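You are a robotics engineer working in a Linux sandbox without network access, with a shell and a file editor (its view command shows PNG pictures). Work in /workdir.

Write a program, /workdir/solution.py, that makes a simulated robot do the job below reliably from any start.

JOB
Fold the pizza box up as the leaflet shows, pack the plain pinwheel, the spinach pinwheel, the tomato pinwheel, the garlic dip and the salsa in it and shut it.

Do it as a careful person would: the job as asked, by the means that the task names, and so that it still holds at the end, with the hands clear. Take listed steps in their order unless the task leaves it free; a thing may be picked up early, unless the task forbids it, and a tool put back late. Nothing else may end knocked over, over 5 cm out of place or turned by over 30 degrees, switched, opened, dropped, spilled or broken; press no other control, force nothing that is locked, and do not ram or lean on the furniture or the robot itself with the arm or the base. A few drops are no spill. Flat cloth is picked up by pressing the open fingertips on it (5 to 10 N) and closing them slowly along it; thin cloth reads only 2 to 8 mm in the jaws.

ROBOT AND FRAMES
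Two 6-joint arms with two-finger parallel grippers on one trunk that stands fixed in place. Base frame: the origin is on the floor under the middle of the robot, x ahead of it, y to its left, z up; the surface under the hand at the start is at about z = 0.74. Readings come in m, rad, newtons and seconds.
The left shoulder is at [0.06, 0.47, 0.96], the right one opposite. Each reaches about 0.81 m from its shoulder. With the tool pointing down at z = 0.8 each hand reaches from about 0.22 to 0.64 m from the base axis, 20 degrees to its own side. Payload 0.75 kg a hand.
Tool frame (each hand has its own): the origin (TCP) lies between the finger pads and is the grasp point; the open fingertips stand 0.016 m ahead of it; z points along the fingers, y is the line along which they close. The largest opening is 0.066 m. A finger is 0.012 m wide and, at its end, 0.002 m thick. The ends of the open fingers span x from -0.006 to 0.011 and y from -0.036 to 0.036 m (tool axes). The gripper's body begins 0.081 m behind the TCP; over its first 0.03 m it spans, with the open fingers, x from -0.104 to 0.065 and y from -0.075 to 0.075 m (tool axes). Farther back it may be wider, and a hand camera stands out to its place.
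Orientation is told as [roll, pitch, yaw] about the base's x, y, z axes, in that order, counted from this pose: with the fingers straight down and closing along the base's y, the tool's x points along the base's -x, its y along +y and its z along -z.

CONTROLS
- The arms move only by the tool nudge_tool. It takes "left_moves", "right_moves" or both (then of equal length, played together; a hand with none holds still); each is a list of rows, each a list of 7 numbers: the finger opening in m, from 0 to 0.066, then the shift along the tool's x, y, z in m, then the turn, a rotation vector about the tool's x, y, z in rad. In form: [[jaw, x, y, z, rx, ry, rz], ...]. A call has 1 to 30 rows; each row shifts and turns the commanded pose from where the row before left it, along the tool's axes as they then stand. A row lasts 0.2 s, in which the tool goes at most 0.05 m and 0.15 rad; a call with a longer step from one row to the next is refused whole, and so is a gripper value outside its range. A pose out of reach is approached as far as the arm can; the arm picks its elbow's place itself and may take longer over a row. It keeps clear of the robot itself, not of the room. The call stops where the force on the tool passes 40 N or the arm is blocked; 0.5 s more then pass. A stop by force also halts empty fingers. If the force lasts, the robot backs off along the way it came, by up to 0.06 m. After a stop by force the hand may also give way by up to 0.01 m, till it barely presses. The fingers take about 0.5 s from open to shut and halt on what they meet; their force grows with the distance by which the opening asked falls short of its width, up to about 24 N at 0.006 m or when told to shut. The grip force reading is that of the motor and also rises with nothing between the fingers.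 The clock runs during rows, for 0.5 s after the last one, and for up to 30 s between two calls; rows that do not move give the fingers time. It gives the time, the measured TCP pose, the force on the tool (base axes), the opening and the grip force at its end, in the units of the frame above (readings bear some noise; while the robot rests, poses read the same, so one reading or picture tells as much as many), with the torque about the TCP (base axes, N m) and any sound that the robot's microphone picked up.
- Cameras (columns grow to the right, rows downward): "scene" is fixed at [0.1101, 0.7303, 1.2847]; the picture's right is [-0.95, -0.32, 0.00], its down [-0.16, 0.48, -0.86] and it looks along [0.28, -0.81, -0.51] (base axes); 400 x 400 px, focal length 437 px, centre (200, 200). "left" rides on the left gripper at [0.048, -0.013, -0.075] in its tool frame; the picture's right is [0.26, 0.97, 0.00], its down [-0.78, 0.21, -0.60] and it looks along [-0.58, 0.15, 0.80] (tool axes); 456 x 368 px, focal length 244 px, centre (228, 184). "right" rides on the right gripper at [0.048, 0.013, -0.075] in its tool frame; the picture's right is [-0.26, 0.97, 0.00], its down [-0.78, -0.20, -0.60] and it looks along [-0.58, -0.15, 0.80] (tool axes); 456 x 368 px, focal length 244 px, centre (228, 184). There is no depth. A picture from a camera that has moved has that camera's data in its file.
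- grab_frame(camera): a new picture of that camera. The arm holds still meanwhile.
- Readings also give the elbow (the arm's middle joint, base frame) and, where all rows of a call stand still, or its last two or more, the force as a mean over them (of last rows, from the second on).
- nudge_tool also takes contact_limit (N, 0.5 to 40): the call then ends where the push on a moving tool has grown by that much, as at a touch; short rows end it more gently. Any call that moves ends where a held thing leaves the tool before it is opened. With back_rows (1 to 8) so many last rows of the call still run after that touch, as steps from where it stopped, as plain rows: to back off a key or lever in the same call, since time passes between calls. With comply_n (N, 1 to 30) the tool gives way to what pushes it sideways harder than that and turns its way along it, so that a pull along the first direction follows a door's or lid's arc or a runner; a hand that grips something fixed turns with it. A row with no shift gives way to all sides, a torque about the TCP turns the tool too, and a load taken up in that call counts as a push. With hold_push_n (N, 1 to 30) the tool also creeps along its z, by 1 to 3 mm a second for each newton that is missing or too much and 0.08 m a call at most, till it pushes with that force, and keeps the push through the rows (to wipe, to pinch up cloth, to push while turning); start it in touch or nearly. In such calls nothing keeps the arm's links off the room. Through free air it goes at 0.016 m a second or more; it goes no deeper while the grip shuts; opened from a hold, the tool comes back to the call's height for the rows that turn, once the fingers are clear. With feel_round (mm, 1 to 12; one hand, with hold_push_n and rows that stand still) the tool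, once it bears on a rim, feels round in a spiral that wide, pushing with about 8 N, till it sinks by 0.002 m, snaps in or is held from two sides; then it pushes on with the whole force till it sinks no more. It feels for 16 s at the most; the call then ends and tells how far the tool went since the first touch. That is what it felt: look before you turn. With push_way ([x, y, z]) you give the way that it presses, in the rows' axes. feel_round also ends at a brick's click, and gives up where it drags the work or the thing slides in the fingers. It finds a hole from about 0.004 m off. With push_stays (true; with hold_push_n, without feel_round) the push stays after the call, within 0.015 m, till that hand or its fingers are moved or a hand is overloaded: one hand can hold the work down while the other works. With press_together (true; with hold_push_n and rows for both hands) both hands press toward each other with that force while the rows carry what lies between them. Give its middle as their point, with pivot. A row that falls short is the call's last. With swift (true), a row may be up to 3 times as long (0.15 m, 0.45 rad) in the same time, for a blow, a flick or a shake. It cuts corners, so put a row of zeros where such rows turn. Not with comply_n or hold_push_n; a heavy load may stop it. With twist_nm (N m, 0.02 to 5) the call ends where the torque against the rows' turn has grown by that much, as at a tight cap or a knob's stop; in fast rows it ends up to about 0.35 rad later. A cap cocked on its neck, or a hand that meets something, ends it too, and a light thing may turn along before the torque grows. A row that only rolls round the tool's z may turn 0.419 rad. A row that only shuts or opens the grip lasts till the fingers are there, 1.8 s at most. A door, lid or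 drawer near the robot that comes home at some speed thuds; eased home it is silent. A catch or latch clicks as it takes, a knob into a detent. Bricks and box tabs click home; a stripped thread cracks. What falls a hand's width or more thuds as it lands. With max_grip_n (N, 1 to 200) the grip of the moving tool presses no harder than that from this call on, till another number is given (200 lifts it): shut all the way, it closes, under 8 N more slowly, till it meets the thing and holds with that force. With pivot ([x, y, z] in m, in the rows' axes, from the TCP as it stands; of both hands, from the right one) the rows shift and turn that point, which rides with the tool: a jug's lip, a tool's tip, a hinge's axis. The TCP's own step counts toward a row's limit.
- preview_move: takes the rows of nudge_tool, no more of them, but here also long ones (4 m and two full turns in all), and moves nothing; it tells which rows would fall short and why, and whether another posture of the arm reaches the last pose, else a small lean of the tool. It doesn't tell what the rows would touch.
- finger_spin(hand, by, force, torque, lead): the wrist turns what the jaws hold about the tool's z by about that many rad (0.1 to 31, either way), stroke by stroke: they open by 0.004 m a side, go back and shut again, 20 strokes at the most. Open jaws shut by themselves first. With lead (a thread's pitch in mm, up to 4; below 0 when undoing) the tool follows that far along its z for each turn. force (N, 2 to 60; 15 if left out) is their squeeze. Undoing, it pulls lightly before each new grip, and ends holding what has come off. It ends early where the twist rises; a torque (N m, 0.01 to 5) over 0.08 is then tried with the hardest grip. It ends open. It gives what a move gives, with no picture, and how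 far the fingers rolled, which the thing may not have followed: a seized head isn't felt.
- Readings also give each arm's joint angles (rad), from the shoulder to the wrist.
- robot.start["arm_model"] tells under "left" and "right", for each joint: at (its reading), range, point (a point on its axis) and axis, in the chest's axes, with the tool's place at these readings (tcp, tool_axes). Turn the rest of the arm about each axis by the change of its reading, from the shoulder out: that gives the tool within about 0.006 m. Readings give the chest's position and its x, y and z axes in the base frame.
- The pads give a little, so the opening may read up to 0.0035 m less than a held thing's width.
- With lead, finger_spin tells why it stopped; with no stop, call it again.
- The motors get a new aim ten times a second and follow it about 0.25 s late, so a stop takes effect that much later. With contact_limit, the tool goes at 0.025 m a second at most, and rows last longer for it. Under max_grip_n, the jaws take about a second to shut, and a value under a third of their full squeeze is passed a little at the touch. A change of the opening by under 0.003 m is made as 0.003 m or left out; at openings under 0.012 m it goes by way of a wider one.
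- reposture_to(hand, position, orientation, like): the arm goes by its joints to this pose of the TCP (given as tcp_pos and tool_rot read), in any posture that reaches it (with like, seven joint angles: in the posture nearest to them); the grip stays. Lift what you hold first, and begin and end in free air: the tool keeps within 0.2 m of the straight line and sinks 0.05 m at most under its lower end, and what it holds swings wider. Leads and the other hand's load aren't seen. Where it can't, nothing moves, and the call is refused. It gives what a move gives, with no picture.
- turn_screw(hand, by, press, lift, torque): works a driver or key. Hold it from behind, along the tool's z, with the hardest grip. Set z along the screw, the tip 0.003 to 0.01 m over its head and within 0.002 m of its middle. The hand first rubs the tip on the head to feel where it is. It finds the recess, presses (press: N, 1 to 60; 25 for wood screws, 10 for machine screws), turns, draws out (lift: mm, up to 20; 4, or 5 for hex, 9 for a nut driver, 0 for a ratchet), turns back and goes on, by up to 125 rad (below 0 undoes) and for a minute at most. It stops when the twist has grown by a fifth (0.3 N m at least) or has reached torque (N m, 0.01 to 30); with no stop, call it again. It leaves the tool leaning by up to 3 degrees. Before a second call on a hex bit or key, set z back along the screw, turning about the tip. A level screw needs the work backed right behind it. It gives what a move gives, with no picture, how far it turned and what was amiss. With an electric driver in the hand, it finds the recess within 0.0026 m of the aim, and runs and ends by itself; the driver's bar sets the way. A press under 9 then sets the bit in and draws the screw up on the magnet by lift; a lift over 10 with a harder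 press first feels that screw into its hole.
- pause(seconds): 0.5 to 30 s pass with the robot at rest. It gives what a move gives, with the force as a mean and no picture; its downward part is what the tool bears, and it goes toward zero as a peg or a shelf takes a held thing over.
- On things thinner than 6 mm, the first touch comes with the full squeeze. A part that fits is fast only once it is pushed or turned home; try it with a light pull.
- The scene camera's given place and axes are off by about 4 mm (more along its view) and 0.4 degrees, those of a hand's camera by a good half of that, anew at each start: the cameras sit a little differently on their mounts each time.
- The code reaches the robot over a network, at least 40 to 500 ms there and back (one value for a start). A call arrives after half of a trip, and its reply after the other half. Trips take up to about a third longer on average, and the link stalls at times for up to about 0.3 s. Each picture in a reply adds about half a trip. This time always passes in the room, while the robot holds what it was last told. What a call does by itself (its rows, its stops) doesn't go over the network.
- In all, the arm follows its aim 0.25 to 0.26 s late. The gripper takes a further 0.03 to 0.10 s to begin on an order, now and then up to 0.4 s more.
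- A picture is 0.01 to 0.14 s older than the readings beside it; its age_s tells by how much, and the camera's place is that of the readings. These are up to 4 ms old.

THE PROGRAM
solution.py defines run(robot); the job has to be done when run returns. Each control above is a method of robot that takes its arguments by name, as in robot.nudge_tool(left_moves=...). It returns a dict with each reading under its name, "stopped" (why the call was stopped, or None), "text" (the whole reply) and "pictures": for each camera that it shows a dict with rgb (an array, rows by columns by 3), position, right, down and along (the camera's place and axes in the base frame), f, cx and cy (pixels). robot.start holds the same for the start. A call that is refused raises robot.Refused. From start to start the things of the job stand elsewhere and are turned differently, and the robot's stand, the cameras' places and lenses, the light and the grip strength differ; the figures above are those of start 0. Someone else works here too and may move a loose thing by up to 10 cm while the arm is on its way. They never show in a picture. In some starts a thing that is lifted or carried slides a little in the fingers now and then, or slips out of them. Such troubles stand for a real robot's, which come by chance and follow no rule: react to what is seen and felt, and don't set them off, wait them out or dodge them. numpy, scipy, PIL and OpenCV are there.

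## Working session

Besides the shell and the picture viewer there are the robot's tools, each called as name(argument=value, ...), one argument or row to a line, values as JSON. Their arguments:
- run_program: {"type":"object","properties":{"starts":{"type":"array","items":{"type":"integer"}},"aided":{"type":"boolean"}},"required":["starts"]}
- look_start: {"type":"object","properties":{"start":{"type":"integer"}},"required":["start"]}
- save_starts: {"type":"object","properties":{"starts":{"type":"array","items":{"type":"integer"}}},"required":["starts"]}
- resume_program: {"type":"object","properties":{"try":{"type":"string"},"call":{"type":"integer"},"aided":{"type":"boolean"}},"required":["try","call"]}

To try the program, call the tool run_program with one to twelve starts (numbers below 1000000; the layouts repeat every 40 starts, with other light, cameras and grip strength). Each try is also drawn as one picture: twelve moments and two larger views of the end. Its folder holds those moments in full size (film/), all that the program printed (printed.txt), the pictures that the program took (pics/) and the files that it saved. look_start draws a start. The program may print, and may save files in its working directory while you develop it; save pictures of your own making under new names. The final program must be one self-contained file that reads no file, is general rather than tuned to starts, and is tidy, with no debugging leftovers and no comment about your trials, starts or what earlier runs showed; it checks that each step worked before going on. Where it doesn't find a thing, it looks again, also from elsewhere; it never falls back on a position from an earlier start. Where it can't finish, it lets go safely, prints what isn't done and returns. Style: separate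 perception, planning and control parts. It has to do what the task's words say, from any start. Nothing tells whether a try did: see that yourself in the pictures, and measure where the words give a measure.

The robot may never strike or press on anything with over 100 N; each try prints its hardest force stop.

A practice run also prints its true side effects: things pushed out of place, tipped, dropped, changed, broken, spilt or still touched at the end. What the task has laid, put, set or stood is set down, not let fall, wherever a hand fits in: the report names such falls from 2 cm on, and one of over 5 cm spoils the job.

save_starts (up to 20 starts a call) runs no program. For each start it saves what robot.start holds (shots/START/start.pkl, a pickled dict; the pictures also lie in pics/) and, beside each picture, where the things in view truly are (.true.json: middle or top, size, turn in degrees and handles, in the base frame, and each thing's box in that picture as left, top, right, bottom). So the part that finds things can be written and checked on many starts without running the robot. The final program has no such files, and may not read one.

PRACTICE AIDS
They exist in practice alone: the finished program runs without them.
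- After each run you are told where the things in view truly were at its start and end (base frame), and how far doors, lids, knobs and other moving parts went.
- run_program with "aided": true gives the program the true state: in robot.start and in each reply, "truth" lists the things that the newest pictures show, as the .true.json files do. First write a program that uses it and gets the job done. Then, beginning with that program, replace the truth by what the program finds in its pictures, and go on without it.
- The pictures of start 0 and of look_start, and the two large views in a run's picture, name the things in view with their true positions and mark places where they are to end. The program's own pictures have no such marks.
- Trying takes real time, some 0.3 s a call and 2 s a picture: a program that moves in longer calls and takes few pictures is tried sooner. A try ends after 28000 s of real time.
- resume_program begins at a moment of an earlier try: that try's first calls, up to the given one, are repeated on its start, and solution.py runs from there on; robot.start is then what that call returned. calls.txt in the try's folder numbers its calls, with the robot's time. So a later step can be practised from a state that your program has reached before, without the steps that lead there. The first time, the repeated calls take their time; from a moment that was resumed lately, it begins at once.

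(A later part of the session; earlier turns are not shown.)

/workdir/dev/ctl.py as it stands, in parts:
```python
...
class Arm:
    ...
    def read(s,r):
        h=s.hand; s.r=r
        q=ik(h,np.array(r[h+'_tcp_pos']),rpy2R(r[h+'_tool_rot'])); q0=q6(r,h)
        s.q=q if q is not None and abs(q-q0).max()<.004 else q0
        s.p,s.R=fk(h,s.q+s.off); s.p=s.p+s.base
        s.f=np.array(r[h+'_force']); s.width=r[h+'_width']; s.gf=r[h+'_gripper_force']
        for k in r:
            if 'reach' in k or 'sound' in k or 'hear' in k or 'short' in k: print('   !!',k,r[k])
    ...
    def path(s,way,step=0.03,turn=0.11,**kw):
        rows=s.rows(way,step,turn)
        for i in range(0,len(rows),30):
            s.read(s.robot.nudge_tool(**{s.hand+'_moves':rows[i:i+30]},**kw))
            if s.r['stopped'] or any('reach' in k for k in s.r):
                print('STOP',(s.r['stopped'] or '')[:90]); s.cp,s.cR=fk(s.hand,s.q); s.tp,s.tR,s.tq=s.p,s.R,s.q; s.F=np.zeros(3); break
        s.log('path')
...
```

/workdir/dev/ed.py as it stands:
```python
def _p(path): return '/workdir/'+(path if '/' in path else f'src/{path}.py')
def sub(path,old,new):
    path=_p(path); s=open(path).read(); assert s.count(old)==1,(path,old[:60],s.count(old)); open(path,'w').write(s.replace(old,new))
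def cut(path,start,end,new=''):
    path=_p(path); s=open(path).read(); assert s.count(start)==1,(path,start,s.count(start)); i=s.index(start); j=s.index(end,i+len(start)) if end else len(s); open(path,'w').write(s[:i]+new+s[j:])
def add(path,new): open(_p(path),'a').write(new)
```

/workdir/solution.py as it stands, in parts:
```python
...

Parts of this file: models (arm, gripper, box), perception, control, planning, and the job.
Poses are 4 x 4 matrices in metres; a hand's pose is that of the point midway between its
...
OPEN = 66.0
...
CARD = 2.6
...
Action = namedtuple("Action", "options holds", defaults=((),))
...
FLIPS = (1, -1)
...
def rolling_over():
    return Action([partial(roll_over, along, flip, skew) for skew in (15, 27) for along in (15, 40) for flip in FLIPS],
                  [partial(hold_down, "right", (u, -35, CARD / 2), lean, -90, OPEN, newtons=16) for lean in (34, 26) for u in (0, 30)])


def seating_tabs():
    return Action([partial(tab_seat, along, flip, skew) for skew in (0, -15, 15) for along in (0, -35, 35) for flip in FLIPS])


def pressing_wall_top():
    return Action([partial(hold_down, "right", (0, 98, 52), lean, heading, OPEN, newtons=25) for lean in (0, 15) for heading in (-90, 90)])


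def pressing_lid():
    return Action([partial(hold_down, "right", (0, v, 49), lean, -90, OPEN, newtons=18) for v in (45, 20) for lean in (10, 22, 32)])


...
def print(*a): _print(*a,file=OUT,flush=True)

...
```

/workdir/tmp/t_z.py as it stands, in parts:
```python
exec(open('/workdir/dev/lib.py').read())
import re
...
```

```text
truly, at the end (base frame, m): pizza box middle [0.373, -0.104, 0.741], turned -179.0 degrees; plain pinwheel middle [0.412, -0.137, 0.753], turned 164.0 degrees; pizza box inside top [0.373, -0.106, 0.743], turned -179.0 degrees; spinach pinwheel middle [0.331, -0.144, 0.753], turned 144.0 degrees; tomato pinwheel middle [0.367, -0.1, 0.753], turned -148.0 degrees; garlic dip middle [0.409, -0.058, 0.753], turned -98.0 degrees; salsa middle [0.329, -0.059, 0.753], turned -112.0 degrees; small orange t-shirt middle [0.472, 0.418, 0.772], its own corners (two of the hem, then the upper outer ends) [[0.551, 0.423, 0.741], [0.479, 0.415, 0.741], [0.422, 0.517, 0.741], [0.527, 0.342, 0.741]], the middle of its top edge [0.388, 0.441, 0.745], 20% lying open; pizza box right back ear middle [0.305, -0.204, 0.766], turned to 89.6 degrees (shut 90.0, open 0.0); pizza box back wall middle [0.374, -0.207, 0.766], turned to 87.6 degrees (shut 90.0, open 0.0)
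truly, parts that move: pizza box right front ear turns from 90 (shut) to 0 (open) degrees: -0 at the start, -15.1 to 145.5 on the way, 89.6 at the end; pizza box right side turns from 90 (shut) to 0 (open) degrees: 0 at the start, -0.1 to 143.2 on the way, 89.6 at the end; pizza box front wall turns from 90 (shut) to 0 (open) degrees: -0 at the start, -0 to 92.5 on the way, 89.4 at the end; pizza box wall top turns from 90 (shut) to 0 (open) degrees: -0 at the start, -0 to 96.3 on the way, 91.3 at the end; pizza box inner wall turns from 90 (shut) to 0 (open) degrees: 0 at the start, 0 to 107.9 on the way, 87.9 at the end; pizza box right back ear turns from 90 (shut) to 0 (open) degrees: 0 at the start, -17.9 to 144.9 on the way, 89.6 at the end; pizza box left front ear turns from 90 (shut) to 0 (open) degrees: -0 at the start, -19.9 to 141.3 on the way, 89.6 at the end; pizza box left side turns from 90 (shut) to 0 (open) degrees: 0 at the start, -0.3 to 144.8 on the way, 89.6 at the end

start 209: the program ran to its end; ended at 1542 s after 622 calls; force stops 0; side effects: none; picture: runs/077_start209/film.png
truly, at the start (base frame, m): pizza box middle [0.393, -0.234, 0.741], turned 164.0 degrees; plain pinwheel middle [0.582, 0.172, 0.754], turned -85.0 degrees; pizza box inside top [0.393, -0.235, 0.743], turned 164.0 degrees; spinach pinwheel middle [0.497, 0.165, 0.754], turned -15.0 degrees; tomato pinwheel middle [0.413, 0.157, 0.754], turned 55.0 degrees; garlic dip middle [0.549, 0.087, 0.754], turned 95.0 degrees; salsa middle [0.46, 0.079, 0.754], turned 95.0 degrees; black serving tray middle [0.501, 0.124, 0.746], turned 95.0 degrees; small orange t-shirt middle [0.472, 0.368, 0.772], its own corners (two of the hem, then the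 upper outer ends) [[0.551, 0.373, 0.741], [0.479, 0.365, 0.741], [0.423, 0.467, 0.741], [0.527, 0.291, 0.741]], the middle of its top edge [0.388, 0.391, 0.745], 20% lying open; pizza box right front ear middle [0.311, -0.079, 0.741], turned to -0.0 degrees (shut 90.0, open 0.0); pizza box inner wall middle [0.442, -0.059, 0.741], turned to 0.0 degrees (shut 90.0, open 0.0); pizza box right side middle [0.277, -0.201, 0.741], turned to 0.0 degrees (shut 90.0, open 0.0); pizza box wall top middle [0.435, -0.085, 0.741], turned to -0.0 degrees (shut 90.0, open 0.0); pizza box front wall middle [0.427, -0.112, 0.741], turned to -0.0 degrees (shut 90.0, open 0.0); pizza box right back ear middle [0.243, -0.323, 0.741], turned to 0.0 degrees (shut 90.0, open 0.0); pizza box back wall middle [0.36, -0.355, 0.741], turned to -0.0 degrees (shut 90.0, open 0.0)
truly, at the end (base frame, m): pizza box middle [0.38, -0.105, 0.741], turned -175.0 degrees; plain pinwheel middle [0.419, -0.132, 0.753], turned 172.0 degrees; pizza box inside top [0.38, -0.107, 0.743], turned -175.0 degrees; spinach pinwheel middle [0.339, -0.149, 0.753], turned -21.0 degrees; tomato pinwheel middle [0.374, -0.099, 0.753], turned 24.0 degrees; garlic dip middle [0.409, -0.058, 0.753], turned 76.0 degrees; salsa middle [0.332, -0.06, 0.753], turned 76.0 degrees; small orange t-shirt middle [0.472, 0.368, 0.772], its own corners (two of the hem, then the upper outer ends) [[0.551, 0.373, 0.741], [0.479, 0.365, 0.741], [0.423, 0.467, 0.741], [0.527, 0.291, 0.741]], the middle of its top edge [0.388, 0.391, 0.745], 20% lying open; pizza box right back ear middle [0.32, -0.21, 0.766], turned to 89.5 degrees (shut 90.0, open 0.0)
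truly, parts that move: pizza box right front ear turns from 90 (shut) to 0 (open) degrees: -0 at the start, -14.1 to 144.6 on the way, 89.6 at the end; pizza box inner wall turns from 90 (shut) to 0 (open) degrees: 0 at the start, 0 to 101 on the way, 87.3 at the end; pizza box right side turns from 90 (shut) to 0 (open) degrees: 0 at the start, -0.1 to 142.7 on the way, 89.5 at the end; pizza box wall top turns from 90 (shut) to 0 (open) degrees: -0 at the start, -0 to 97.3 on the way, 91.9 at the end; pizza box front wall turns from 90 (shut) to 0 (open) degrees: -0 at the start, -0 to 92.4 on the way, 89.4 at the end; pizza box right back ear turns from 90 (shut) to 0 (open) degrees: 0 at the start, -16.7 to 136.2 on the way, 89.5 at the end; pizza box back wall turns from 90 (shut) to 0 (open) degrees: -0 at the start, -3.3 to 90.5 on the way, 88.8 at the end; pizza box left front ear turns from 90 (shut) to 0 (open) degrees: -0 at the start, -18 to 143 on the way, 89.6 at the end

start 212: the program ran to its end; ended at 1751 s after 702 calls; force stops 1, the hardest at 40 N; side effects: none; picture: runs/077_start212/film.png
truly, at the start (base frame, m): pizza box middle [0.426, -0.175, 0.741], turned 173.0 degrees; plain pinwheel middle [0.366, 0.091, 0.754], turned 91.0 degrees; pizza box inside top [0.426, -0.177, 0.743], turned 173.0 degrees; spinach pinwheel middle [0.451, 0.092, 0.754], turned 161.0 degrees; tomato pinwheel middle [0.536, 0.093, 0.754], turned -129.0 degrees; garlic dip middle [0.405, 0.173, 0.754], turned -89.0 degrees; salsa middle [0.495, 0.175, 0.754], turned -89.0 degrees; pizza box right side middle [0.306, -0.159, 0.741], turned to 0.0 degrees (shut 90.0, open 0.0); pizza box back wall middle [0.41, -0.3, 0.741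], turned to -0.0 degrees (shut 90.0, open 0.0); pizza box right back ear middle [0.29, -0.284, 0.741], turned to 0.0 degrees (shut 90.0, open 0.0); pizza box front wall middle [0.442, -0.05, 0.741], turned to -0.0 degrees (shut 90.0, open 0.0); pizza box right front ear middle [0.323, -0.033, 0.741], turned to -0.0 degrees (shut 90.0, open 0.0); pizza box left side middle [0.546, -0.191, 0.741], turned to 0.0 degrees (shut 90.0, open 0.0); pizza box wall top middle [0.446, -0.022, 0.741], turned to -0.0 degrees (shut 90.0, open 0.0); black serving tray middle [0.451, 0.133, 0.746], turned -89.0 degrees; pizza box left back ear middle [0.53, -0.315, 0.741], turned to 0.0 degrees (shut 90.0, open 0.0)
truly, at the end (base frame, m): pizza box middle [0.381, -0.099, 0.741], turned -178.0 degrees; plain pinwheel middle [0.418, -0.134, 0.753], turned 132.0 degrees; pizza box inside top [0.381, -0.101, 0.743], turned -178.0 degrees; spinach pinwheel middle [0.339, -0.137, 0.753], turned 138.0 degrees; tomato pinwheel middle [0.373, -0.095, 0.753], turned -154.0 degrees; garlic dip middle [0.414, -0.052, 0.753], turned -106.0 degrees; salsa middle [0.336, -0.056, 0.753], turned -119.0 degrees; small orange t-shirt middle [0.472, 0.418, 0.772], its own corners (two of the hem, then the upper outer ends) [[0.551, 0.423, 0.741], [0.479, 0.415, 0.741], [0.423, 0.517, 0.741], [0.527, 0.341, 0.741]], the middle of its top edge [0.388, 0.441, 0.745], 20% lying open; pizza box right back ear middle [0.315, -0.199, 0.766], turned to 89.5 degrees (shut 90.0, open 0.0)
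truly, parts that move: pizza box right side turns from 90 (shut) to 0 (open) degrees: 0 at the start, -0.1 to 143 on the way, 89.6 at the end; pizza box back wall turns from 90 (shut) to 0 (open) degrees: -0 at the start, -3 to 90.5 on the way, 89.2 at the end; pizza box right back ear turns from 90 (shut) to 0 (open) degrees: 0 at the start, -17.5 to 144.3 on the way, 89.5 at the end; pizza box front wall turns from 90 (shut) to 0 (open) degrees: -0 at the start, -0 to 92.2 on the way, 89.4 at the end; pizza box right front ear turns from 90 (shut) to 0 (open) degrees: -0 at the start, -14.8 to 145.1 on the way, 89.6 at the end; pizza box left side turns from 90 (shut) to 0 (open) degrees: 0 at the start, -0.1 to 144.5 on the way, 89.6 at the end; pizza box wall top turns from 90 (shut) to 0 (open) degrees: -0 at the start, -0 to 96.7 on the way, 92 at the end; pizza box left back ear turns from 90 (shut) to 0 (open) degrees: 0 at the start, -20.7 to 148.8 on the way, 89.5 at the end

start 213: the program ran to its end; ended at 1752 s after 661 calls; force stops 0; side effects: none; picture: runs/077_start213/film.png
truly, at the start (base frame, m): pizza box middle [0.446, -0.238, 0.741], turned -150.0 degrees; plain pinwheel middle [0.308, 0.061, 0.754], turned 82.0 degrees; pizza box inside top [0.447, -0.24, 0.743], turned -150.0 degrees; spinach pinwheel middle [0.392, 0.049, 0.754], turned 152.0 degrees; tomato pinwheel middle [0.476, 0.037, 0.754], turned -138.0 degrees; garlic dip middle [0.359, 0.137, 0.754], turned -98.0 degrees; salsa middle [0.448, 0.124, 0.754], turned -98.0 degrees; black serving tray middle [0.398, 0.09, 0.746], turned -98.0 degrees; pizza box right front ear middle [0.278, -0.188, 0.741], turned to -0.0 degrees (shut 90.0, open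 0.0); pizza box wall top middle [0.37, -0.104, 0.741], turned to -0.0 degrees (shut 90.0, open 0.0); pizza box front wall middle [0.384, -0.129, 0.741], turned to -0.0 degrees (shut 90.0, open 0.0); pizza box inner wall middle [0.356, -0.081, 0.741], turned to 0.0 degrees (shut 90.0, open 0.0); pizza box right side middle [0.341, -0.298, 0.741], turned to 0.0 degrees (shut 90.0, open 0.0); small orange t-shirt middle [0.422, 0.368, 0.772], its own corners (two of the hem, then the upper outer ends) [[0.501, 0.373, 0.741], [0.429, 0.365, 0.741], [0.373, 0.467, 0.741], [0.477, 0.291, 0.741]], the middle of its top edge [0.338, 0.391, 0.745], 20% lying open; pizza box left front ear middle [0.488, -0.067, 0.741], turned to -0.0 degrees (shut 90.0, open 0.0); pizza box left side middle [0.551, -0.178, 0.741], turned to 0.0 degrees (shut 90.0, open 0.0)
truly, at the end (base frame, m): pizza box middle [0.382, -0.123, 0.741], turned -180.0 degrees; plain pinwheel middle [0.421, -0.158, 0.753], turned 156.0 degrees; pizza box inside top [0.382, -0.124, 0.743], turned -180.0 degrees; spinach pinwheel middle [0.339, -0.162, 0.753], turned 138.0 degrees; tomato pinwheel middle [0.376, -0.119, 0.753], turned -154.0 degrees; garlic dip middle [0.419, -0.075, 0.753], turned -106.0 degrees; salsa middle [0.341, -0.075, 0.753], turned -120.0 degrees; pizza box right back ear middle [0.313, -0.221, 0.766], turned to 89.5 degrees (shut 90.0, open 0.0); pizza box back wall middle [0.382, -0.225, 0.766], turned to 88.0 degrees (shut 90.0, open 0.0)
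truly, parts that move: pizza box right front ear turns from 90 (shut) to 0 (open) degrees: -0 at the start, -13.8 to 147.3 on the way, 89.6 at the end; pizza box wall top turns from 90 (shut) to 0 (open) degrees: -0 at the start, -0.2 to 97.3 on the way, 93.6 at the end; pizza box front wall turns from 90 (shut) to 0 (open) degrees: -0 at the start, -0.1 to 92.4 on the way, 89.4 at the end; pizza box inner wall turns from 90 (shut) to 0 (open) degrees: 0 at the start, 0 to 108.8 on the way, 85.5 at the end; pizza box right side turns from 90 (shut) to 0 (open) degrees: 0 at the start, -0.1 to 142.6 on the way, 89.6 at the end; pizza box left front ear turns from 90 (shut) to 0 (open) degrees: -0 at the start, -19.1 to 143.8 on the way, 89.6 at the end; pizza box left side turns from 90 (shut) to 0 (open) degrees: 0 at the start, -0.1 to 144.4 on the way, 89.6 at the end; pizza box right back ear turns from 90 (shut) to 0 (open) degrees: 0 at the start, -16.4 to 139.1 on the way, 89.5 at the end

start 216: the program ran to its end; ended at 1787 s after 666 calls; force stops 0; side effects: none; picture: runs/077_start216/film.png
truly, at the start (base frame, m): pizza box middle [0.351, -0.083, 0.741], turned -179.0 degrees; plain pinwheel middle [0.496, 0.286, 0.754], turned -86.0 degrees; pizza box inside top [0.352, -0.085, 0.743], turned -179.0 degrees; spinach pinwheel middle [0.411, 0.281, 0.754], turned -17.0 degrees; tomato pinwheel middle [0.327, 0.276, 0.754], turned 54.0 degrees; garlic dip middle [0.461, 0.202, 0.754], turned 94.0 degrees; salsa middle [0.372, 0.196, 0.754], turned 93.0 degrees; pizza box front wall middle [0.348, 0.043, 0.741], turned to -0.0 degrees (shut 90.0, open 0.0); pizza box right side middle [0.23, -0.086, 0.741], turned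 to 0.0 degrees (shut 90.0, open 0.0); pizza box wall top middle [0.348, 0.071, 0.741], turned to -0.0 degrees (shut 90.0, open 0.0); pizza box left side middle [0.473, -0.08, 0.741], turned to 0.0 degrees (shut 90.0, open 0.0); black serving tray middle [0.414, 0.24, 0.746], turned 94.0 degrees; small orange t-shirt middle [0.372, 0.518, 0.772], its own corners (two of the hem, then the upper outer ends) [[0.451, 0.523, 0.741], [0.379, 0.515, 0.741], [0.323, 0.617, 0.741], [0.427, 0.441, 0.741]], the middle of its top edge [0.288, 0.541, 0.745], 20% lying open; pizza box inner wall middle [0.347, 0.099, 0.741], turned to 0.0 degrees (shut 90.0, open 0.0); pizza box back wall middle [0.355, -0.209, 0.741], turned to -0.0 degrees (shut 90.0, open 0.0); pizza box right front ear middle [0.227, 0.042, 0.741], turned to -0.0 degrees (shut 90.0, open 0.0)
truly, at the end (base frame, m): pizza box middle [0.37, -0.1, 0.741], turned -179.0 degrees; plain pinwheel middle [0.409, -0.131, 0.753], turned 161.0 degrees; pizza box inside top [0.37, -0.102, 0.743], turned -179.0 degrees; spinach pinwheel middle [0.331, -0.139, 0.753], turned -154.0 degrees; tomato pinwheel middle [0.368, -0.099, 0.753], turned -74.0 degrees; garlic dip middle [0.406, -0.053, 0.753], turned 69.0 degrees; salsa middle [0.329, -0.051, 0.753], turned 70.0 degrees; small orange t-shirt middle [0.372, 0.518, 0.772], its own corners (two of the hem, then the upper outer ends) [[0.451, 0.523, 0.741], [0.379, 0.515, 0.741], [0.323, 0.617, 0.741], [0.427, 0.441, 0.741]], the middle of its top edge [0.288, 0.541, 0.745], 20% lying open; pizza box right back ear middle [0.302, -0.199, 0.766], turned to 89.6 degrees (shut 90.0, open 0.0); pizza box back wall middle [0.371, -0.202, 0.766], turned to 89.4 degrees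 (shut 90.0, open 0.0)
truly, parts that move: pizza box front wall turns from 90 (shut) to 0 (open) degrees: -0 at the start, -0 to 92.9 on the way, 89.4 at the end; pizza box right side turns from 90 (shut) to 0 (open) degrees: 0 at the start, -0.2 to 143.5 on the way, 89.6 at the end; pizza box wall top turns from 90 (shut) to 0 (open) degrees: -0 at the start, -0 to 93.6 on the way, 93.1 at the end; pizza box left side turns from 90 (shut) to 0 (open) degrees: 0 at the start, -0.3 to 144.6 on the way, 89.6 at the end; pizza box inner wall turns from 90 (shut) to 0 (open) degrees: 0 at the start, 0 to 105.9 on the way, 86.1 at the end; pizza box back wall turns from 90 (shut) to 0 (open) degrees: -0 at the start, -2.9 to 90.5 on the way, 89.4 at the end; pizza box right front ear turns from 90 (shut) to 0 (open) degrees: -0 at the start, -16.4 to 144.3 on the way, 89.6 at the end; pizza box left front ear turns from 90 (shut) to 0 (open) degrees: -0 at the start, -19.4 to 143.4 on the way, 89.6 at the end

start 218: the program ran to its end; ended at 1571 s after 644 calls; force stops 0; side effects: none; picture: runs/077_start218/film.png
truly, at the start (base frame, m): pizza box middle [0.433, -0.258, 0.741], turned 179.0 degrees; plain pinwheel middle [0.314, 0.059, 0.754], turned 82.0 degrees; pizza box inside top [0.433, -0.259, 0.743], turned 179.0 degrees; spinach pinwheel middle [0.399, 0.048, 0.754], turned 152.0 degrees; tomato pinwheel middle [0.483, 0.037, 0.754], turned -138.0 degrees; garlic dip middle [0.365, 0.135, 0.754], turned -98.0 degrees; salsa middle [0.454, 0.123, 0.754], turned -98.0 degrees; pizza box front wall middle [0.436, -0.131, 0.741], turned to -0.0 degrees (shut 90.0, open 0.0); pizza box right front ear middle [0.315, -0.128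, 0.741], turned to -0.0 degrees (shut 90.0, open 0.0); pizza box wall top middle [0.436, -0.104, 0.741], turned to -0.0 degrees (shut 90.0, open 0.0); pizza box inner wall middle [0.437, -0.076, 0.741], turned to 0.0 degrees (shut 90.0, open 0.0); black serving tray middle [0.404, 0.089, 0.746], turned -98.0 degrees; pizza box right side middle [0.312, -0.255, 0.741], turned to 0.0 degrees (shut 90.0, open 0.0); small orange t-shirt middle [0.422, 0.368, 0.772], its own corners (two of the hem, then the upper outer ends) [[0.501, 0.373, 0.741], [0.429, 0.365, 0.741], [0.373, 0.467, 0.741], [0.477, 0.291, 0.741]], the middle of its top edge [0.338, 0.391, 0.745], 20% lying open; pizza box left front ear middle [0.557, -0.133, 0.741], turned to -0.0 degrees (shut 90.0, open 0.0); pizza box left side middle [0.554, -0.26, 0.741], turned to 0.0 degrees (shut 90.0, open 0.0)
truly, at the end (base frame, m): pizza box middle [0.385, -0.123, 0.741], turned -179.0 degrees; plain pinwheel middle [0.344, -0.165, 0.753], turned 123.0 degrees; pizza box inside top [0.385, -0.124, 0.743], turned -179.0 degrees; spinach pinwheel middle [0.38, -0.115, 0.753], turned 142.0 degrees; tomato pinwheel middle [0.42, -0.075, 0.753], turned -149.0 degrees; garlic dip middle [0.422, -0.154, 0.753], turned -77.0 degrees; salsa middle [0.344, -0.076, 0.753], turned -120.0 degrees; small orange t-shirt middle [0.422, 0.368, 0.772], its own corners (two of the hem, then the upper outer ends) [[0.501, 0.373, 0.741], [0.429, 0.365, 0.741], [0.373, 0.467, 0.741], [0.477, 0.291, 0.741]], the middle of its top edge [0.338, 0.391, 0.745], 20% lying open; pizza box right back ear middle [0.317, -0.222, 0.766], turned to 89.5 degrees (shut 90.0, open 0.0); pizza box back wall middle [0.386, -0.225, 0.766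], turned to 87.6 degrees (shut 90.0, open 0.0)
truly, parts that move: pizza box front wall turns from 90 (shut) to 0 (open) degrees: -0 at the start, -0 to 92.2 on the way, 89.4 at the end; pizza box right front ear turns from 90 (shut) to 0 (open) degrees: -0 at the start, -17 to 147.6 on the way, 89.6 at the end; pizza box wall top turns from 90 (shut) to 0 (open) degrees: -0 at the start, -0 to 96.8 on the way, 90.2 at the end; pizza box inner wall turns from 90 (shut) to 0 (open) degrees: 0 at the start, 0 to 108.9 on the way, 88.9 at the end; pizza box right side turns from 90 (shut) to 0 (open) degrees: 0 at the start, -0.1 to 143.7 on the way, 89.6 at the end; pizza box left front ear turns from 90 (shut) to 0 (open) degrees: -0 at the start, -21.1 to 146.8 on the way, 89.6 at the end; pizza box left side turns from 90 (shut) to 0 (open) degrees: 0 at the start, -0.1 to 145.2 on the way, 89.6 at the end; pizza box back wall turns from 90 (shut) to 0 (open) degrees: -0 at the start, -3 to 90.5 on the way, 87.6 at the end
```

```bash
cd /workdir; for d in runs/077_start*; do echo "## ${d#*_}"; grep -E "trying again|TROUBLE|passed its limit|^END" $d/out.txt | cut -c1-130; done
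```

```text
## start200
   STOP 722 stopped in row 2 (right hand): the force on the tool passed its limit at 40 N (the readings are from after the stop); 
shut the lid: the right hand was stopped; trying again
END [383 -122 2.9d] BW=89 L=93 FL=87 FBE=90 FWi=88 NBE=90 NWi=88
## start201
END [388 -109 9.0d] BW=88 L=94 FL=88 FBE=90 FWi=88 NBE=90 NWi=88
## start202
END [390 -112 9.0d] BW=88 L=94 FL=86 FBE=90 FWi=88 NBE=90 NWi=88
## start203
END [373 -96 1.0d] BW=88 L=94 FL=86 FBE=90 FWi=88 NBE=90 NWi=88
## start204
END [381 -103 0.6d] BW=89 L=93 FL=88 FBE=90 FWi=88 NBE=90 NWi=88
## start205
END [377 -99 0.0d] BW=88 L=94 FL=86 FBE=89 FWi=88 NBE=89 NWi=88
## start207
END [373 -104 0.6d] BW=88 L=94 FL=88 FBE=90 FWi=88 NBE=90 NWi=88
## start209
END [380 -105 5.0d] BW=89 L=93 FL=87 FBE=87 FWi=88 NBE=90 NWi=88
## start212
   STOP 362 stopped in row 10 (left hand): the force on the tool passed its limit at 40 N (the readings are from after the stop); 
turn the near back ear in: the left hand was stopped; trying again
fold the flap up: the fingers missed the card; trying again
END [381 -99 2.0d] BW=89 L=93 FL=87 FBE=87 FWi=88 NBE=90 NWi=88
## start213
END [382 -123 0.0d] BW=88 L=94 FL=86 FBE=90 FWi=88 NBE=90 NWi=88
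## start216
END [370 -100 0.6d] BW=89 L=92 FL=88 FBE=90 FWi=88 NBE=90 NWi=88
## start218
pack the five things: the garlic dip is not in the fingers; trying again
END [385 -123 0.6d] BW=88 L=94 FL=86 FBE=90 FWi=88 NBE=90 NWi=88
```

View /workdir/runs/077_start200/film.png

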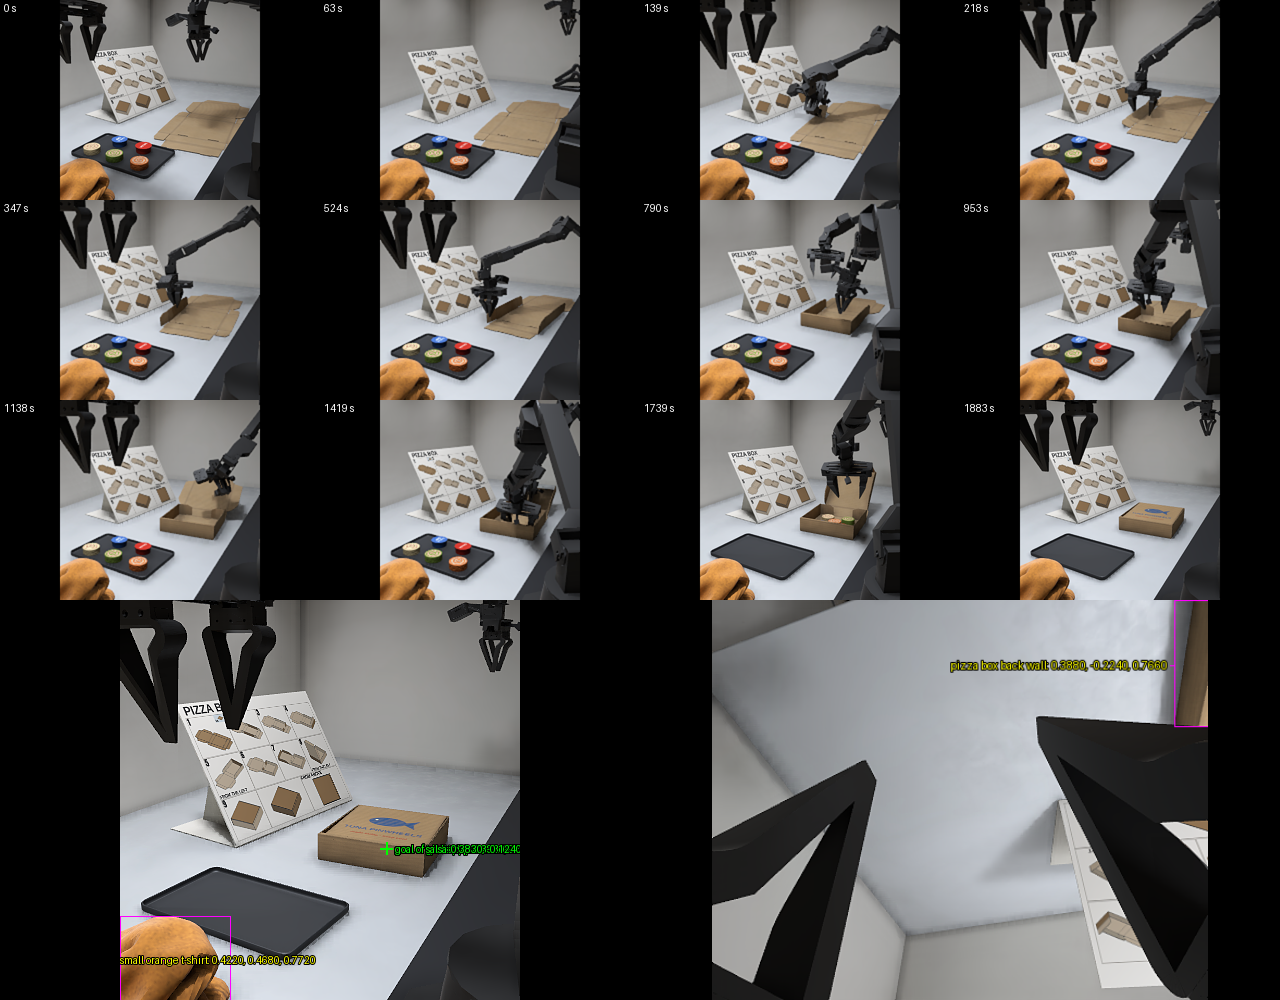

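```bash
cd /workdir && sed -n 1,364p src/b_see.py
```

```text
# ======================================================================================
# PERCEPTION
# ======================================================================================

class Camera:
    """A pinhole camera. Its pose has x to the picture's right, y down and z along the view."""
    NEAR = 0.02

    def __init__(self, place, lens):
        self.place, self.to_local = place, inverse(place)
        self.focal, self.centre, self.shape = lens

    def pixels(self, points):
        local = apply(self.to_local, points)
        return local[..., :2] / np.maximum(local[..., 2:], self.NEAR) * self.focal + self.centre

    def depth(self, points):
        return apply(self.to_local, points)[..., 2]

    def on_level(self, pixels, z):
        """Where the rays through these pixels meet a level plane."""
        pixels = np.asarray(pixels, float)
        rays = np.concatenate([(pixels - self.centre) / self.focal, np.ones_like(pixels[..., :1])], -1)
        rays = rays @ self.place[:3, :3].T
        return self.place[:3, 3] + rays * (z - self.place[2, 3]) / np.minimum(rays[..., 2:], -1e-3)

    def gradients(self, points, normals):
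        """How far each point's image moves along its normal, for a shift of the point."""
        local = apply(self.to_local, points)
        along = -(normals * local[:, :2]).sum(1) / local[:, 2]
        return np.c_[normals, along] * (self.focal / local[:, 2:]) @ self.place[:3, :3].T

    def draw(self, polygons, zoom=1):
        """The part of the picture that these flat polygons cover."""
        mask = np.zeros(np.multiply(self.shape, zoom), np.uint8)
        for corners in polygons:
            ahead, kept = self.depth(corners) - self.NEAR, []
            if ahead.min() < 0:
                for a, b, da, db in zip(corners, np.roll(corners, -1, 0), ahead, np.roll(ahead, -1)):
                    kept += [a] * int(da >= 0) + ([a + (b - a) * da / (da - db)] if da * db < 0 else [])
                corners = np.array(kept)
            if len(corners):
                cv2.fillPoly(mask, [np.rint(((self.pixels(corners) + 0.5) * zoom - 0.5) * 8).astype(np.int32)], 1, shift=3)
        return mask


def sample(image, pixels, outside=0.0):
    flat = np.asarray(pixels, np.float32).reshape(-1, 2)
    padded = np.resize(flat, (len(flat) // 1024 + 1, 1024, 2)) if len(flat) else np.zeros((1, 1, 2), np.float32)
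    values = cv2.remap(image, padded, None, cv2.INTER_LINEAR, borderMode=cv2.BORDER_CONSTANT, borderValue=outside)
    return values.reshape(-1, *image.shape[2:])[:len(flat)].reshape(np.shape(pixels)[:-1] + image.shape[2:])


def grown(mask, pixels):
    disc = cv2.getStructuringElement(cv2.MORPH_ELLIPSE, (2 * abs(pixels) + 1,) * 2)
    return (cv2.dilate if pixels > 0 else cv2.erode)(mask.astype(np.uint8), disc) > 0


def white_balance(rgb):
    """Gains that make the table grey, taken from the coolest of the bright, nearly grey pixels."""
    colour = cv2.GaussianBlur(rgb.astype(np.float32), (0, 0), 2).reshape(-1, 3) + 1
    warmth = np.log(colour[:, 0] / colour[:, 2])
    bright = (colour.min(1) > 90) & (colour.max(1) < 250) & (np.abs(warmth + 0.05) < 0.27)
    if bright.sum() < 500:
        return np.ones(3, np.float32)
    grey = np.median(colour[bright & (warmth < np.percentile(warmth[bright], 15) + 0.08)], axis=0)
    return (grey.mean() / grey).astype(np.float32)


def finger_hulls(width):
    """Points in the hand's frame that enclose each finger as its camera sees it."""
    points = np.array([[8.2, 0, 0], [-1.3, 0, 0], [8.2, 2.9, 0], [-1.3, 2.9, 0], [14, 14.7, -28], [14, 2.8, -28],
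                       [-27, 7, -70], [-27, 40, -70], [18, 7, -70], [18, 26, -42], [18, 60, -52]], float)
    return [(points + [0, width / 2, 0]) * [1, s, 1] * MM for s in (1, -1)]


def finger_edges(width):
    """Points on the fingers' outlines, with the outline's direction and a direction into the finger."""
    y, rows = width / 2 + 0.07, []
    for s in (1, -1):
        for start, way, inward, marks in (((8.2, y, 0), (-1, 0, 0), (0, 0.3, -1), (2.5, 4.7, 7)),
                                          ((-1.3, y, 0), (-0.363, 0.101, -1), (1, 1, 0), range(4, 45, 8)),
                                          ((8.2, y + 2.9, 0), (0.208, 0.42, -1), (0, -1, -0.3), range(4, 28, 6))):
            rows += [np.array([np.add(start, np.multiply(way, k)), way, inward]) * [1, s, 1] * MM for k in marks]
    return np.moveaxis(np.array(rows), 1, 0)


class Picture:
    """A hand camera's picture, sorted into card, pale ground and the rest."""

    def __init__(self, rgb, white, hidden, plain):
        raw = cv2.GaussianBlur(rgb.astype(np.float32), (0, 0), 1.0)
        self.colour = raw * white
        red, green, blue = np.moveaxis(cv2.GaussianBlur(self.colour, (0, 0), 1.0) + 6, 2, 0)
        warmth, glare = np.log(red / blue), raw[..., 2] > 243
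        self.light = self.colour.mean(2)
        self.tan = np.where(glare, 0, self.colour[..., 0] - self.colour[..., 2]).astype(np.float32)
        self.open, self.plain = ~hidden, plain
        least = np.interp(self.light, [25, 35, 55, 75, 110, 150], [0.7, 0.45, 0.38, 0.3, 0.24, 0.2])
        self.card = (self.open & ~glare & (warmth > least)
                     & (np.abs(np.log(green / np.sqrt(red * blue)) - 0.04) < 0.11))
        self.pale = self.open & (glare | (warmth < 0.13)) & (self.light > 75)
        bright = np.percentile(self.light[self.open], 85)
        self.dark = self.open & ~self.card & (self.light < 0.5 * bright)
        self.light_ground = self.open & (self.card | (self.light > 0.58 * bright))
        self._card = self.card.astype(np.float32)
        self._ground = (self.open & ~self.card).astype(np.float32)

    def card_edges(self, pixels, normals, reach):
        """How far along each normal the card ends; nan where no end is within reach."""
        line = pixels[:, None] + np.arange(-reach - 4, reach + 5)[:, None] * normals[:, None]
        tan = sample(self.tan, line)
        ends = (sample(self._card, line[:, :-6]) > 0.5) & (sample(self._ground, line[:, 6:]) > 0.5)
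        return self._nearest_step(tan[:, 2:-4] - tan[:, 4:-2], ends, 0.16 * np.abs(tan[:, :-6]) + 2)

    def finger_edges(self, pixels, normals, reach):
        line = pixels[:, None] + np.arange(-reach - 4, reach + 5)[:, None] * normals[:, None]
        light = sample(self.light, line)
        ends = (light[:, :-6] < 0.5 * light[:, 6:]) & (light[:, 6:] > 90)
        return self._nearest_step(light[:, 4:-2] - light[:, 2:-4], ends, 0.15 * light[:, 6:])

    @staticmethod
    def _nearest_step(fall, allowed, least):
        before, here, after = fall[:, :-2], fall[:, 1:-1], fall[:, 2:]
        peak = (here >= before) & (here > after) & (allowed & (fall > least))[:, 1:-1]
        places = np.arange(here.shape[1]) - here.shape[1] // 2
        places = places + 0.5 * (after - before) / np.maximum(2 * here - before - after, 1e-6)
        best = np.where(peak, np.abs(places), np.inf).argmin(1)
        rows = np.arange(len(best))
        return np.where(peak[rows, best], places[rows, best], np.nan)

    def misfit(self, drawn):
        """The pixels that speak against a drawn box: ground where it is, card on the plain table where it is not."""
        return (self.pale & grown(drawn, -2)) | (self.card & self.plain & ~grown(drawn, 2))


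def _rim_marks(outline, spacing=6 * MM):
    marks = []
    for a, b in zip(outline, np.roll(outline, -1, 0)):
        length = np.linalg.norm(b - a)
        count = max(1, int(length / spacing))
        marks += [(a + (b - a) * (k + 0.5) / count, (b - a) / count) for k in range(count)]
    return np.moveaxis(np.array(marks), 1, 0)


RIMS = {name: _rim_marks(panel.outline) for name, panel in PANELS.items()}
CARRIES = np.array([[crease in lineage(name) for crease in CREASES] for name in PANELS])
Outline = namedtuple("Outline", "points panels pixels normals lengths drawn")


def outline_of(box, camera):
    """The box as a camera would see it: the area that it covers and points along that area's rim."""
    faces, points, ways, panels = [], [], [], []
    for number, (name, frame) in enumerate(box.frames().items()):
        face = frame @ shift(z=np.sign((camera.place[:3, 3] - frame[:3, 3]) @ frame[:3, 2]) * CARD / 2)
        faces.append(apply(face, PANELS[name].outline))
        points.append(apply(face, RIMS[name][0]))
        ways.append(RIMS[name][1] @ face[:3, :3].T)
        panels.append(np.full(len(ways[-1]), number))
    points, ways, panels = map(np.concatenate, (points, ways, panels))
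    drawn = cv2.morphologyEx(camera.draw(faces, zoom=2), cv2.MORPH_CLOSE, np.ones((3, 3), np.uint8))
    pixels = camera.pixels(points)
    ways = camera.pixels(points + ways / 2) - camera.pixels(points - ways / 2)
    lengths = np.linalg.norm(ways, axis=1)
    normals = ways[:, ::-1] * [1, -1] / np.maximum(lengths, 1e-6)[:, None]
    across = pixels[:, None] + np.array([-3.5, -1.4, 1.4, 3.5])[:, None] * normals[:, None]
    side = sample(drawn, across * 2 + 0.5).astype(int) @ [1, 1, -1, -1]
    keep = ((np.abs(side) == 2) & (camera.depth(points) > 2 * camera.NEAR) & (lengths > 0.7)
            & (pixels > 4).all(1) & (pixels < np.subtract(camera.shape[::-1], 5)).all(1))
    return Outline(points[keep], panels[keep], pixels[keep], (normals * np.sign(side)[:, None])[keep],
                   lengths[keep], drawn[::2, ::2] > 0)


def likely_places(views, on, off, xs, ys, yaws):
    """The best few places (score, (x, y, yaw)) on the table for a pattern of points, in views of
    (camera, evidence): the evidence is to be high at the points `on` and low at those `off`."""
    points = np.r_[on, off]
    signs = np.r_[np.full(len(on), 0.5 / len(on)), np.full(len(off), -0.5 / len(off))]
    shifts = np.stack(np.meshgrid(xs, ys, [0]), -1).reshape(-1, 3)
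    views = [(camera, cv2.GaussianBlur(evidence.astype(np.float32), (0, 0), 2)) for camera, evidence in views]
    scored, places = [], []
    for yaw in yaws:
        moved = apply(on_table(0, 0, yaw), points) + shifts[:, None]
        scores = sum(sample(evidence, camera.pixels(moved)) @ signs for camera, evidence in views)
        scored += [(scores[k], (*shifts[k, :2], yaw)) for k in np.argsort(scores)[-12:]]
    for score, place in sorted(scored, reverse=True):
        if all(np.linalg.norm(np.subtract(place, other) * [1, 1, 0.2]) > 0.035 for _, other in places):
            places.append((score, place))
    return places[:6]


def best_place(views, on, off, xs, ys, yaws):
    """The best place of a pattern, sought first on the given grid and then on a finer one."""
    score, place = likely_places(views, on, off, xs, ys, yaws)[0]
    fine = [middle + (grid[1] - grid[0]) * np.linspace(-1.25, 1.25, 11) for middle, grid in zip(place, (xs, ys, yaws))]
    score, place = likely_places(views, on, off, *fine)[0]
    return score, on_table(*place)


def find_leaflet(views):
    """The pose of the leaflet's board, told by its rows of brown drawings; None if it is not seen."""
    drawings = np.array([(0, y, z) for y in (-150, -50, 50, 150) for z in (140, 225)]
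                        + [(0, 145, 53), (0, 19, 51), (0, -129, 46)], float)

    def round_drawings(offsets):
        return apply(LEAFLET_LEAN, (drawings[:, None] + offsets).reshape(-1, 3) * MM)

    score, place = best_place([(camera, picture.card.astype(np.float32) - picture.pale) for camera, picture in views],
                              round_drawings([(0, 0, 0), (0, 16, 0), (0, -16, 0), (0, 0, 9), (0, 0, -9)]),
                              round_drawings([(0, 52, 0), (0, -52, 0), (0, 0, 43), (0, 40, 30), (0, -40, 30)]),
                              np.arange(0.44, 0.9, 0.012), np.arange(-0.55, 0.2, 0.012), np.radians(np.arange(-42, 43, 6)))
    return place @ LEAFLET_LEAN if score > 0.4 else None


def find_tray(views):
    """The pose of the black tray, told by its rim; None if it is not seen."""
    def ring(margin):
        corners = np.array([(1, 1, 0), (-1, 1, 0), (-1, -1, 0), (1, -1, 0)]) * (TRAY / 2 + margin) + [0, 0, 8]
        return _rim_marks(corners * MM, 20 * MM)[0]

    score, place = best_place([(camera, picture.dark.astype(np.float32) - picture.light_ground) for camera, picture in views],
                              ring(-9), ring(11), np.arange(0.25, 0.7, 0.012), np.arange(-0.1, 0.5, 0.012),
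                              np.radians(np.arange(-90, 90, 6)))
    return place if score > 0.45 else None


def faces(frame, low, high):
    """The faces of a block between two corners (mm) of a frame."""
    corners = apply(frame, np.array(list(itertools.product(*zip(low, high)))) * MM)
    return list(corners[[[0, 1, 3, 2], [4, 5, 7, 6], [0, 1, 5, 4], [2, 3, 7, 6], [0, 2, 6, 4], [1, 3, 7, 5]]])


def find_clutter(camera, picture):
    """Outlines on the table of large, strongly coloured things that have no part in the job."""
    red, _, blue = np.moveaxis(picture.colour + 6, 2, 0)
    ground = np.mgrid[0.2:0.8:0.005, 0.1:0.8:0.005, TABLE + 0.03:1].transpose(1, 2, 3, 0)[:, :, 0]
    vivid = sample((picture.open & (red > 2.1 * blue) & (red > 70)).astype(np.float32), camera.pixels(ground)) > 0.5
    count, labels, sizes, _ = cv2.connectedComponentsWithStats(grown(grown(vivid, 1), -2).astype(np.uint8))
    return [ground[labels == k, :2] for k in range(1, count) if sizes[k, cv2.CC_STAT_AREA] > 220]


ROUND = np.array([(np.cos(angle), np.sin(angle), 0) for angle in np.radians(np.arange(0, 360, 12))])
# For each of the goods: its rim's tint (log red/green, log green/blue), the share of that tint
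# which glare may leave, and how round it has to look not to be taken for a piece of card.
LOOKS = dict(zip(GOODS, [((0.1, 0.19), 0.8, 0.78), ((0.02, 0.37), 0.8, 0.68), ((0.34, 0.26), 0.8, 0.79),
                         ((-0.42, -0.47), 0.3, 0.7), ((1.1, 0.13), 0.3, 0.7)]))
Disc = namedtuple("Disc", "top roundness tint")


def roundness(camera, picture, tops, facing=np.eye(4)):
    """How clearly, from 0 to 1, the picture shows the edge of a disc's face round each of these places.
    Where the side of a lying disc shows, that is in shade and so has to be darker than the top."""
    ring, normal = apply(facing, ROUND), facing[:3, 2]
    rims = tops[:, None] + ring * RADIUS * MM
    pixels, tone = camera.pixels(rims), np.log(picture.colour + 12).astype(np.float32)
    tone += 2 * (tone - tone.mean(2, keepdims=True))
    along = camera.pixels(rims + np.cross(normal, ring) * MM) - pixels
    along /= np.linalg.norm(along, axis=2, keepdims=True) + 1e-9
    outward = along[..., ::-1] * [-1, 1]
    reach, side = (((camera.pixels(rims + way * MM) - pixels) * outward).sum(2) for way in (ring * 2, -Z * HEIGHT * normal[2]))

    def change(way):
        way = way * np.maximum(reach, 1.5)[..., None]
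        return sample(tone, pixels + way) - sample(tone, pixels - way)

    across, seen = change(outward), sample(grown(picture.open, -2).astype(np.float32), pixels) > 0.9
    edge = np.maximum(np.linalg.norm(across, axis=2) - np.linalg.norm(change(along), axis=2), 0)
    edge[(side > 3) & (across.sum(2) > 0)] = 0
    return (seen * edge / (edge + 0.18)).sum(1) / np.maximum(seen.sum(1), 0.7 * len(ROUND))


def level_grid(place, half, pitch, height):
    offsets = np.arange(-half, half + pitch / 2, pitch)
    return np.stack(np.meshgrid(place[0] + offsets, place[1] + offsets, TABLE + height * MM), -1).reshape(-1, 3)


def shown(camera, picture, points):
    return (sample(picture.open.astype(np.float32), camera.pixels(points)) > 0.5) & (camera.depth(points) > 0.06)


def find_discs(camera, picture, middle, within):
    """The round things of the goods' size that lie on the table, the tray or the box's floor near a place."""
    tops, discs = level_grid(middle, within, 4 * MM, HEIGHT + 3), []
    tops = tops[shown(camera, picture, tops)]
    scores = roundness(camera, picture, tops)
    while len(discs) < 9 and scores.max(initial=0) > 0.33:
        fine = level_grid(tops[scores.argmax()], 5 * MM, MM, HEIGHT + 3)
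        fine_scores = roundness(camera, picture, fine)
        top = np.average(fine, 0, np.exp(40 * fine_scores))
        scores[np.linalg.norm(tops - top, axis=1) < 1.7 * RADIUS * MM] = 0
        rim = top + np.r_[0.86 * ROUND, 0.93 * ROUND] * RADIUS * MM
        rim = rim[shown(camera, picture, rim)]
        if len(rim):
            colour = np.median(sample(picture.colour, camera.pixels(rim)), axis=0)
            discs.append(Disc(top, fine_scores.max(), -np.diff(np.log(colour + 6))))
    return discs


def find_on_edge(views, places):
    """The face of a disc that stands on its edge at one of these places, as a pose with z out of it;
    None unless three views agree on one."""
    def agreed(facing):
        scores = np.zeros((len(views) + 2, len(places)))
        for row, (camera, picture) in zip(scores, views):
            rays = camera.place[:3, 3] - places
            faced = shown(camera, picture, places) & (rays @ facing[:3, 2] > 0.35 * np.linalg.norm(rays, axis=1))
            row[faced] = roundness(camera, picture, places[faced], facing)
        scores = np.sort(scores, 0)[-3]
        return scores.max(), pose(position=places[scores.argmax()]) @ facing

    score, face = max((agreed(turn(Z, heading) @ turn(Y, 90)) for heading in range(0, 360, 15)), key=lambda found: found[0])
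    return face if score > 0.47 else None


def name_discs(discs, known):
    """Which disc is which of the goods, by the colour of its rim and by the places where they were last seen."""
    def doubt(disc, name):
        usual, palest, round_enough = map(np.array, LOOKS[name])
        tint = usual * np.clip(disc.tint @ usual / (usual @ usual), palest, 1.4)
        strange = min(((disc.tint - tint) ** 2).sum() / (0.03 + 0.06 * np.linalg.norm(tint)) ** 2, 16)
        stayed = name in known and np.linalg.norm((disc.top - known[name])[:2]) < 0.018
        return min(strange - 14 * stayed + 60 * max(round_enough - disc.roundness, 0), 9)

    doubts = np.array([[doubt(disc, name) for name in GOODS] for disc in discs]).reshape(-1, len(GOODS))
    return {GOODS[k]: discs[i] for i, k in zip(*linear_sum_assignment(doubts)) if doubts[i, k] < 9}


def twist(axis, point):
    return np.r_[np.cross(point, axis), axis]


def six_twists(frame):
    return np.array([np.r_[axis, 0, 0, 0] for axis in frame[:3, :3].T]
                    + [twist(axis, frame[:3, 3]) for axis in frame[:3, :3].T])


def small_pose(six):
    return pose(spin(six[3:]), six[:3])


def _unknowns():
    """Everything that the pictures have to tell, and how far off it may be before they do."""
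    degree = np.radians(1)
    spreads = {"place": [0.1, 0.1, 0.5], "creases": [0.7 * degree] * len(CREASES),
               "wobble": [0.4 * MM] * 3 + [0.1 * degree] * 3}
    for hand in SIGN:
        spreads[hand, "joints"] = np.array([1.2, 1.2, 1.2, 2.2, 2.2, 2.2]) * degree
        spreads[hand, "flex"] = np.array([0, 0.1, 0.15, 0.8, 0.8, 0]) * degree + 1e-6
        spreads[hand, "play"] = np.full(6, 0.15) * degree
        spreads[hand, "base"] = [5 * MM] * 3 + [0.3 * degree] * 3
        spreads[hand, "mount"] = [2.5 * MM] * 3 + [0.3 * degree] * 3
    ends = np.cumsum([len(spread) for spread in spreads.values()])
    return ({key: slice(end - len(spread), end) for (key, spread), end in zip(spreads.items(), ends)},
            np.concatenate(list(spreads.values())))


PART, FIRST_SPREAD = _unknowns()
Sight = namedtuple("Sight", "hand q heading width picture")
FITS, UNCLEAR, DIFFERS = "fits", "unclear", "differs"
Fit = namedtuple("Fit", "state information cost matched stray surprise")
```

```bash
cd /workdir && python3 - <<'E'
import sys; sys.path.insert(0,'/workdir/dev')
from ed import *
sub('a_model','perception, control, planning, and the job.','perception, planning, control, and the job.')
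sub('c_plan3','''    return Action([partial(hold_down, "right", (0, 98, 52), lean, heading, OPEN, newtons=25) for lean in (0, 15) for heading in (-90, 90)])''',
'''    return Action([partial(hold_down, "right", (0, 98, 52), lean, heading, OPEN, newtons=25)
                   for lean in (0, 15) for heading in (-90, 90)])''')
sub('c_plan3','''    return Action([partial(hold_down, "right", (0, v, 49), lean, -90, OPEN, newtons=18) for v in (45, 20) for lean in (10, 22, 32)])''',
'''    return Action([partial(hold_down, "right", (0, v, 49), lean, -90, OPEN, newtons=18)
                   for v in (45, 20) for lean in (10, 22, 32)])''')
sub('c_plan3','''[partial(hold_down, "right", (u, -35, CARD / 2), lean, -90, OPEN, newtons=16) for lean in (34, 26) for u in (0, 30)])''',
'''[partial(hold_down, "right", (u, -35, CARD / 2), lean, -90, OPEN, newtons=16)
                   for lean in (34, 26) for u in (0, 30)])''')
sub('c_plan3','''    return Action([partial(tab_seat, along, flip, skew) for skew in (0, -15, 15) for along in (0, -35, 35) for flip in FLIPS])''',
'''    return Action([partial(tab_seat, along, flip, skew)
                   for skew in (0, -15, 15) for along in (0, -35, 35) for flip in FLIPS])''')
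E
cat src/*.py > solution.py && python3 -c "
import ast,importlib.util as u
s=open('/workdir/solution.py').read(); ast.parse(s)
sp=u.spec_from_file_location('s','/workdir/solution.py'); m=u.module_from_spec(sp); sp.loader.exec_module(m); print(m.run, len(s.split('\n')))
print([l for l in s.split('\n') if len(l)>128])"; grep -nE "pickle|open\(|truth|SPY|start [0-9]|trial" solution.py; md5sum solution.py; cp solution.py tmp/final_v13.py
```

```text
<function run at 0x7fe473029d00> 2527
['        spread[PART["creases"]] = np.radians([dict(creases).get(name, bent * (abs(angles[name]) > 8)) * (name not in self.locked)', '                    work=work + [at(90, angle, newtons=np.interp(angle, (30, 54), (2, 3.2))) for angle in steps(upright, 54, 3)],', '    """The left hand with its pads on either side of a disc; its fingers point `heading` degrees off the way from its shoulder."""', '    return Action([partial(edge_lift, name, flip, along) for along in ((0,) if "ear" in name else ALONG_WALL) for flip in FLIPS])', '    return Action([partial(set_down, spot, heading, lean, list(beside)) for lean in leans for heading in (-26, -13, -40, 0, 20)])', '                unchanged = {name: angle for name, angle in self.box.angles.items() if abs(plan.result.angles[name] - angle) > 22}', '            return min(self.room.choose(lifting(ear), self.box)[0], self.room.choose(tilting(side), self.box.bent({ear: 20}))[0], 5)', '        self.achieve(lambda: not self.make_room(self._packing_needs(), PACKING_PLACE), ["back wall"], 5, "make room for packing")']
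63f0de6001f2d31e7ff66f6678d15aaa  solution.py
```

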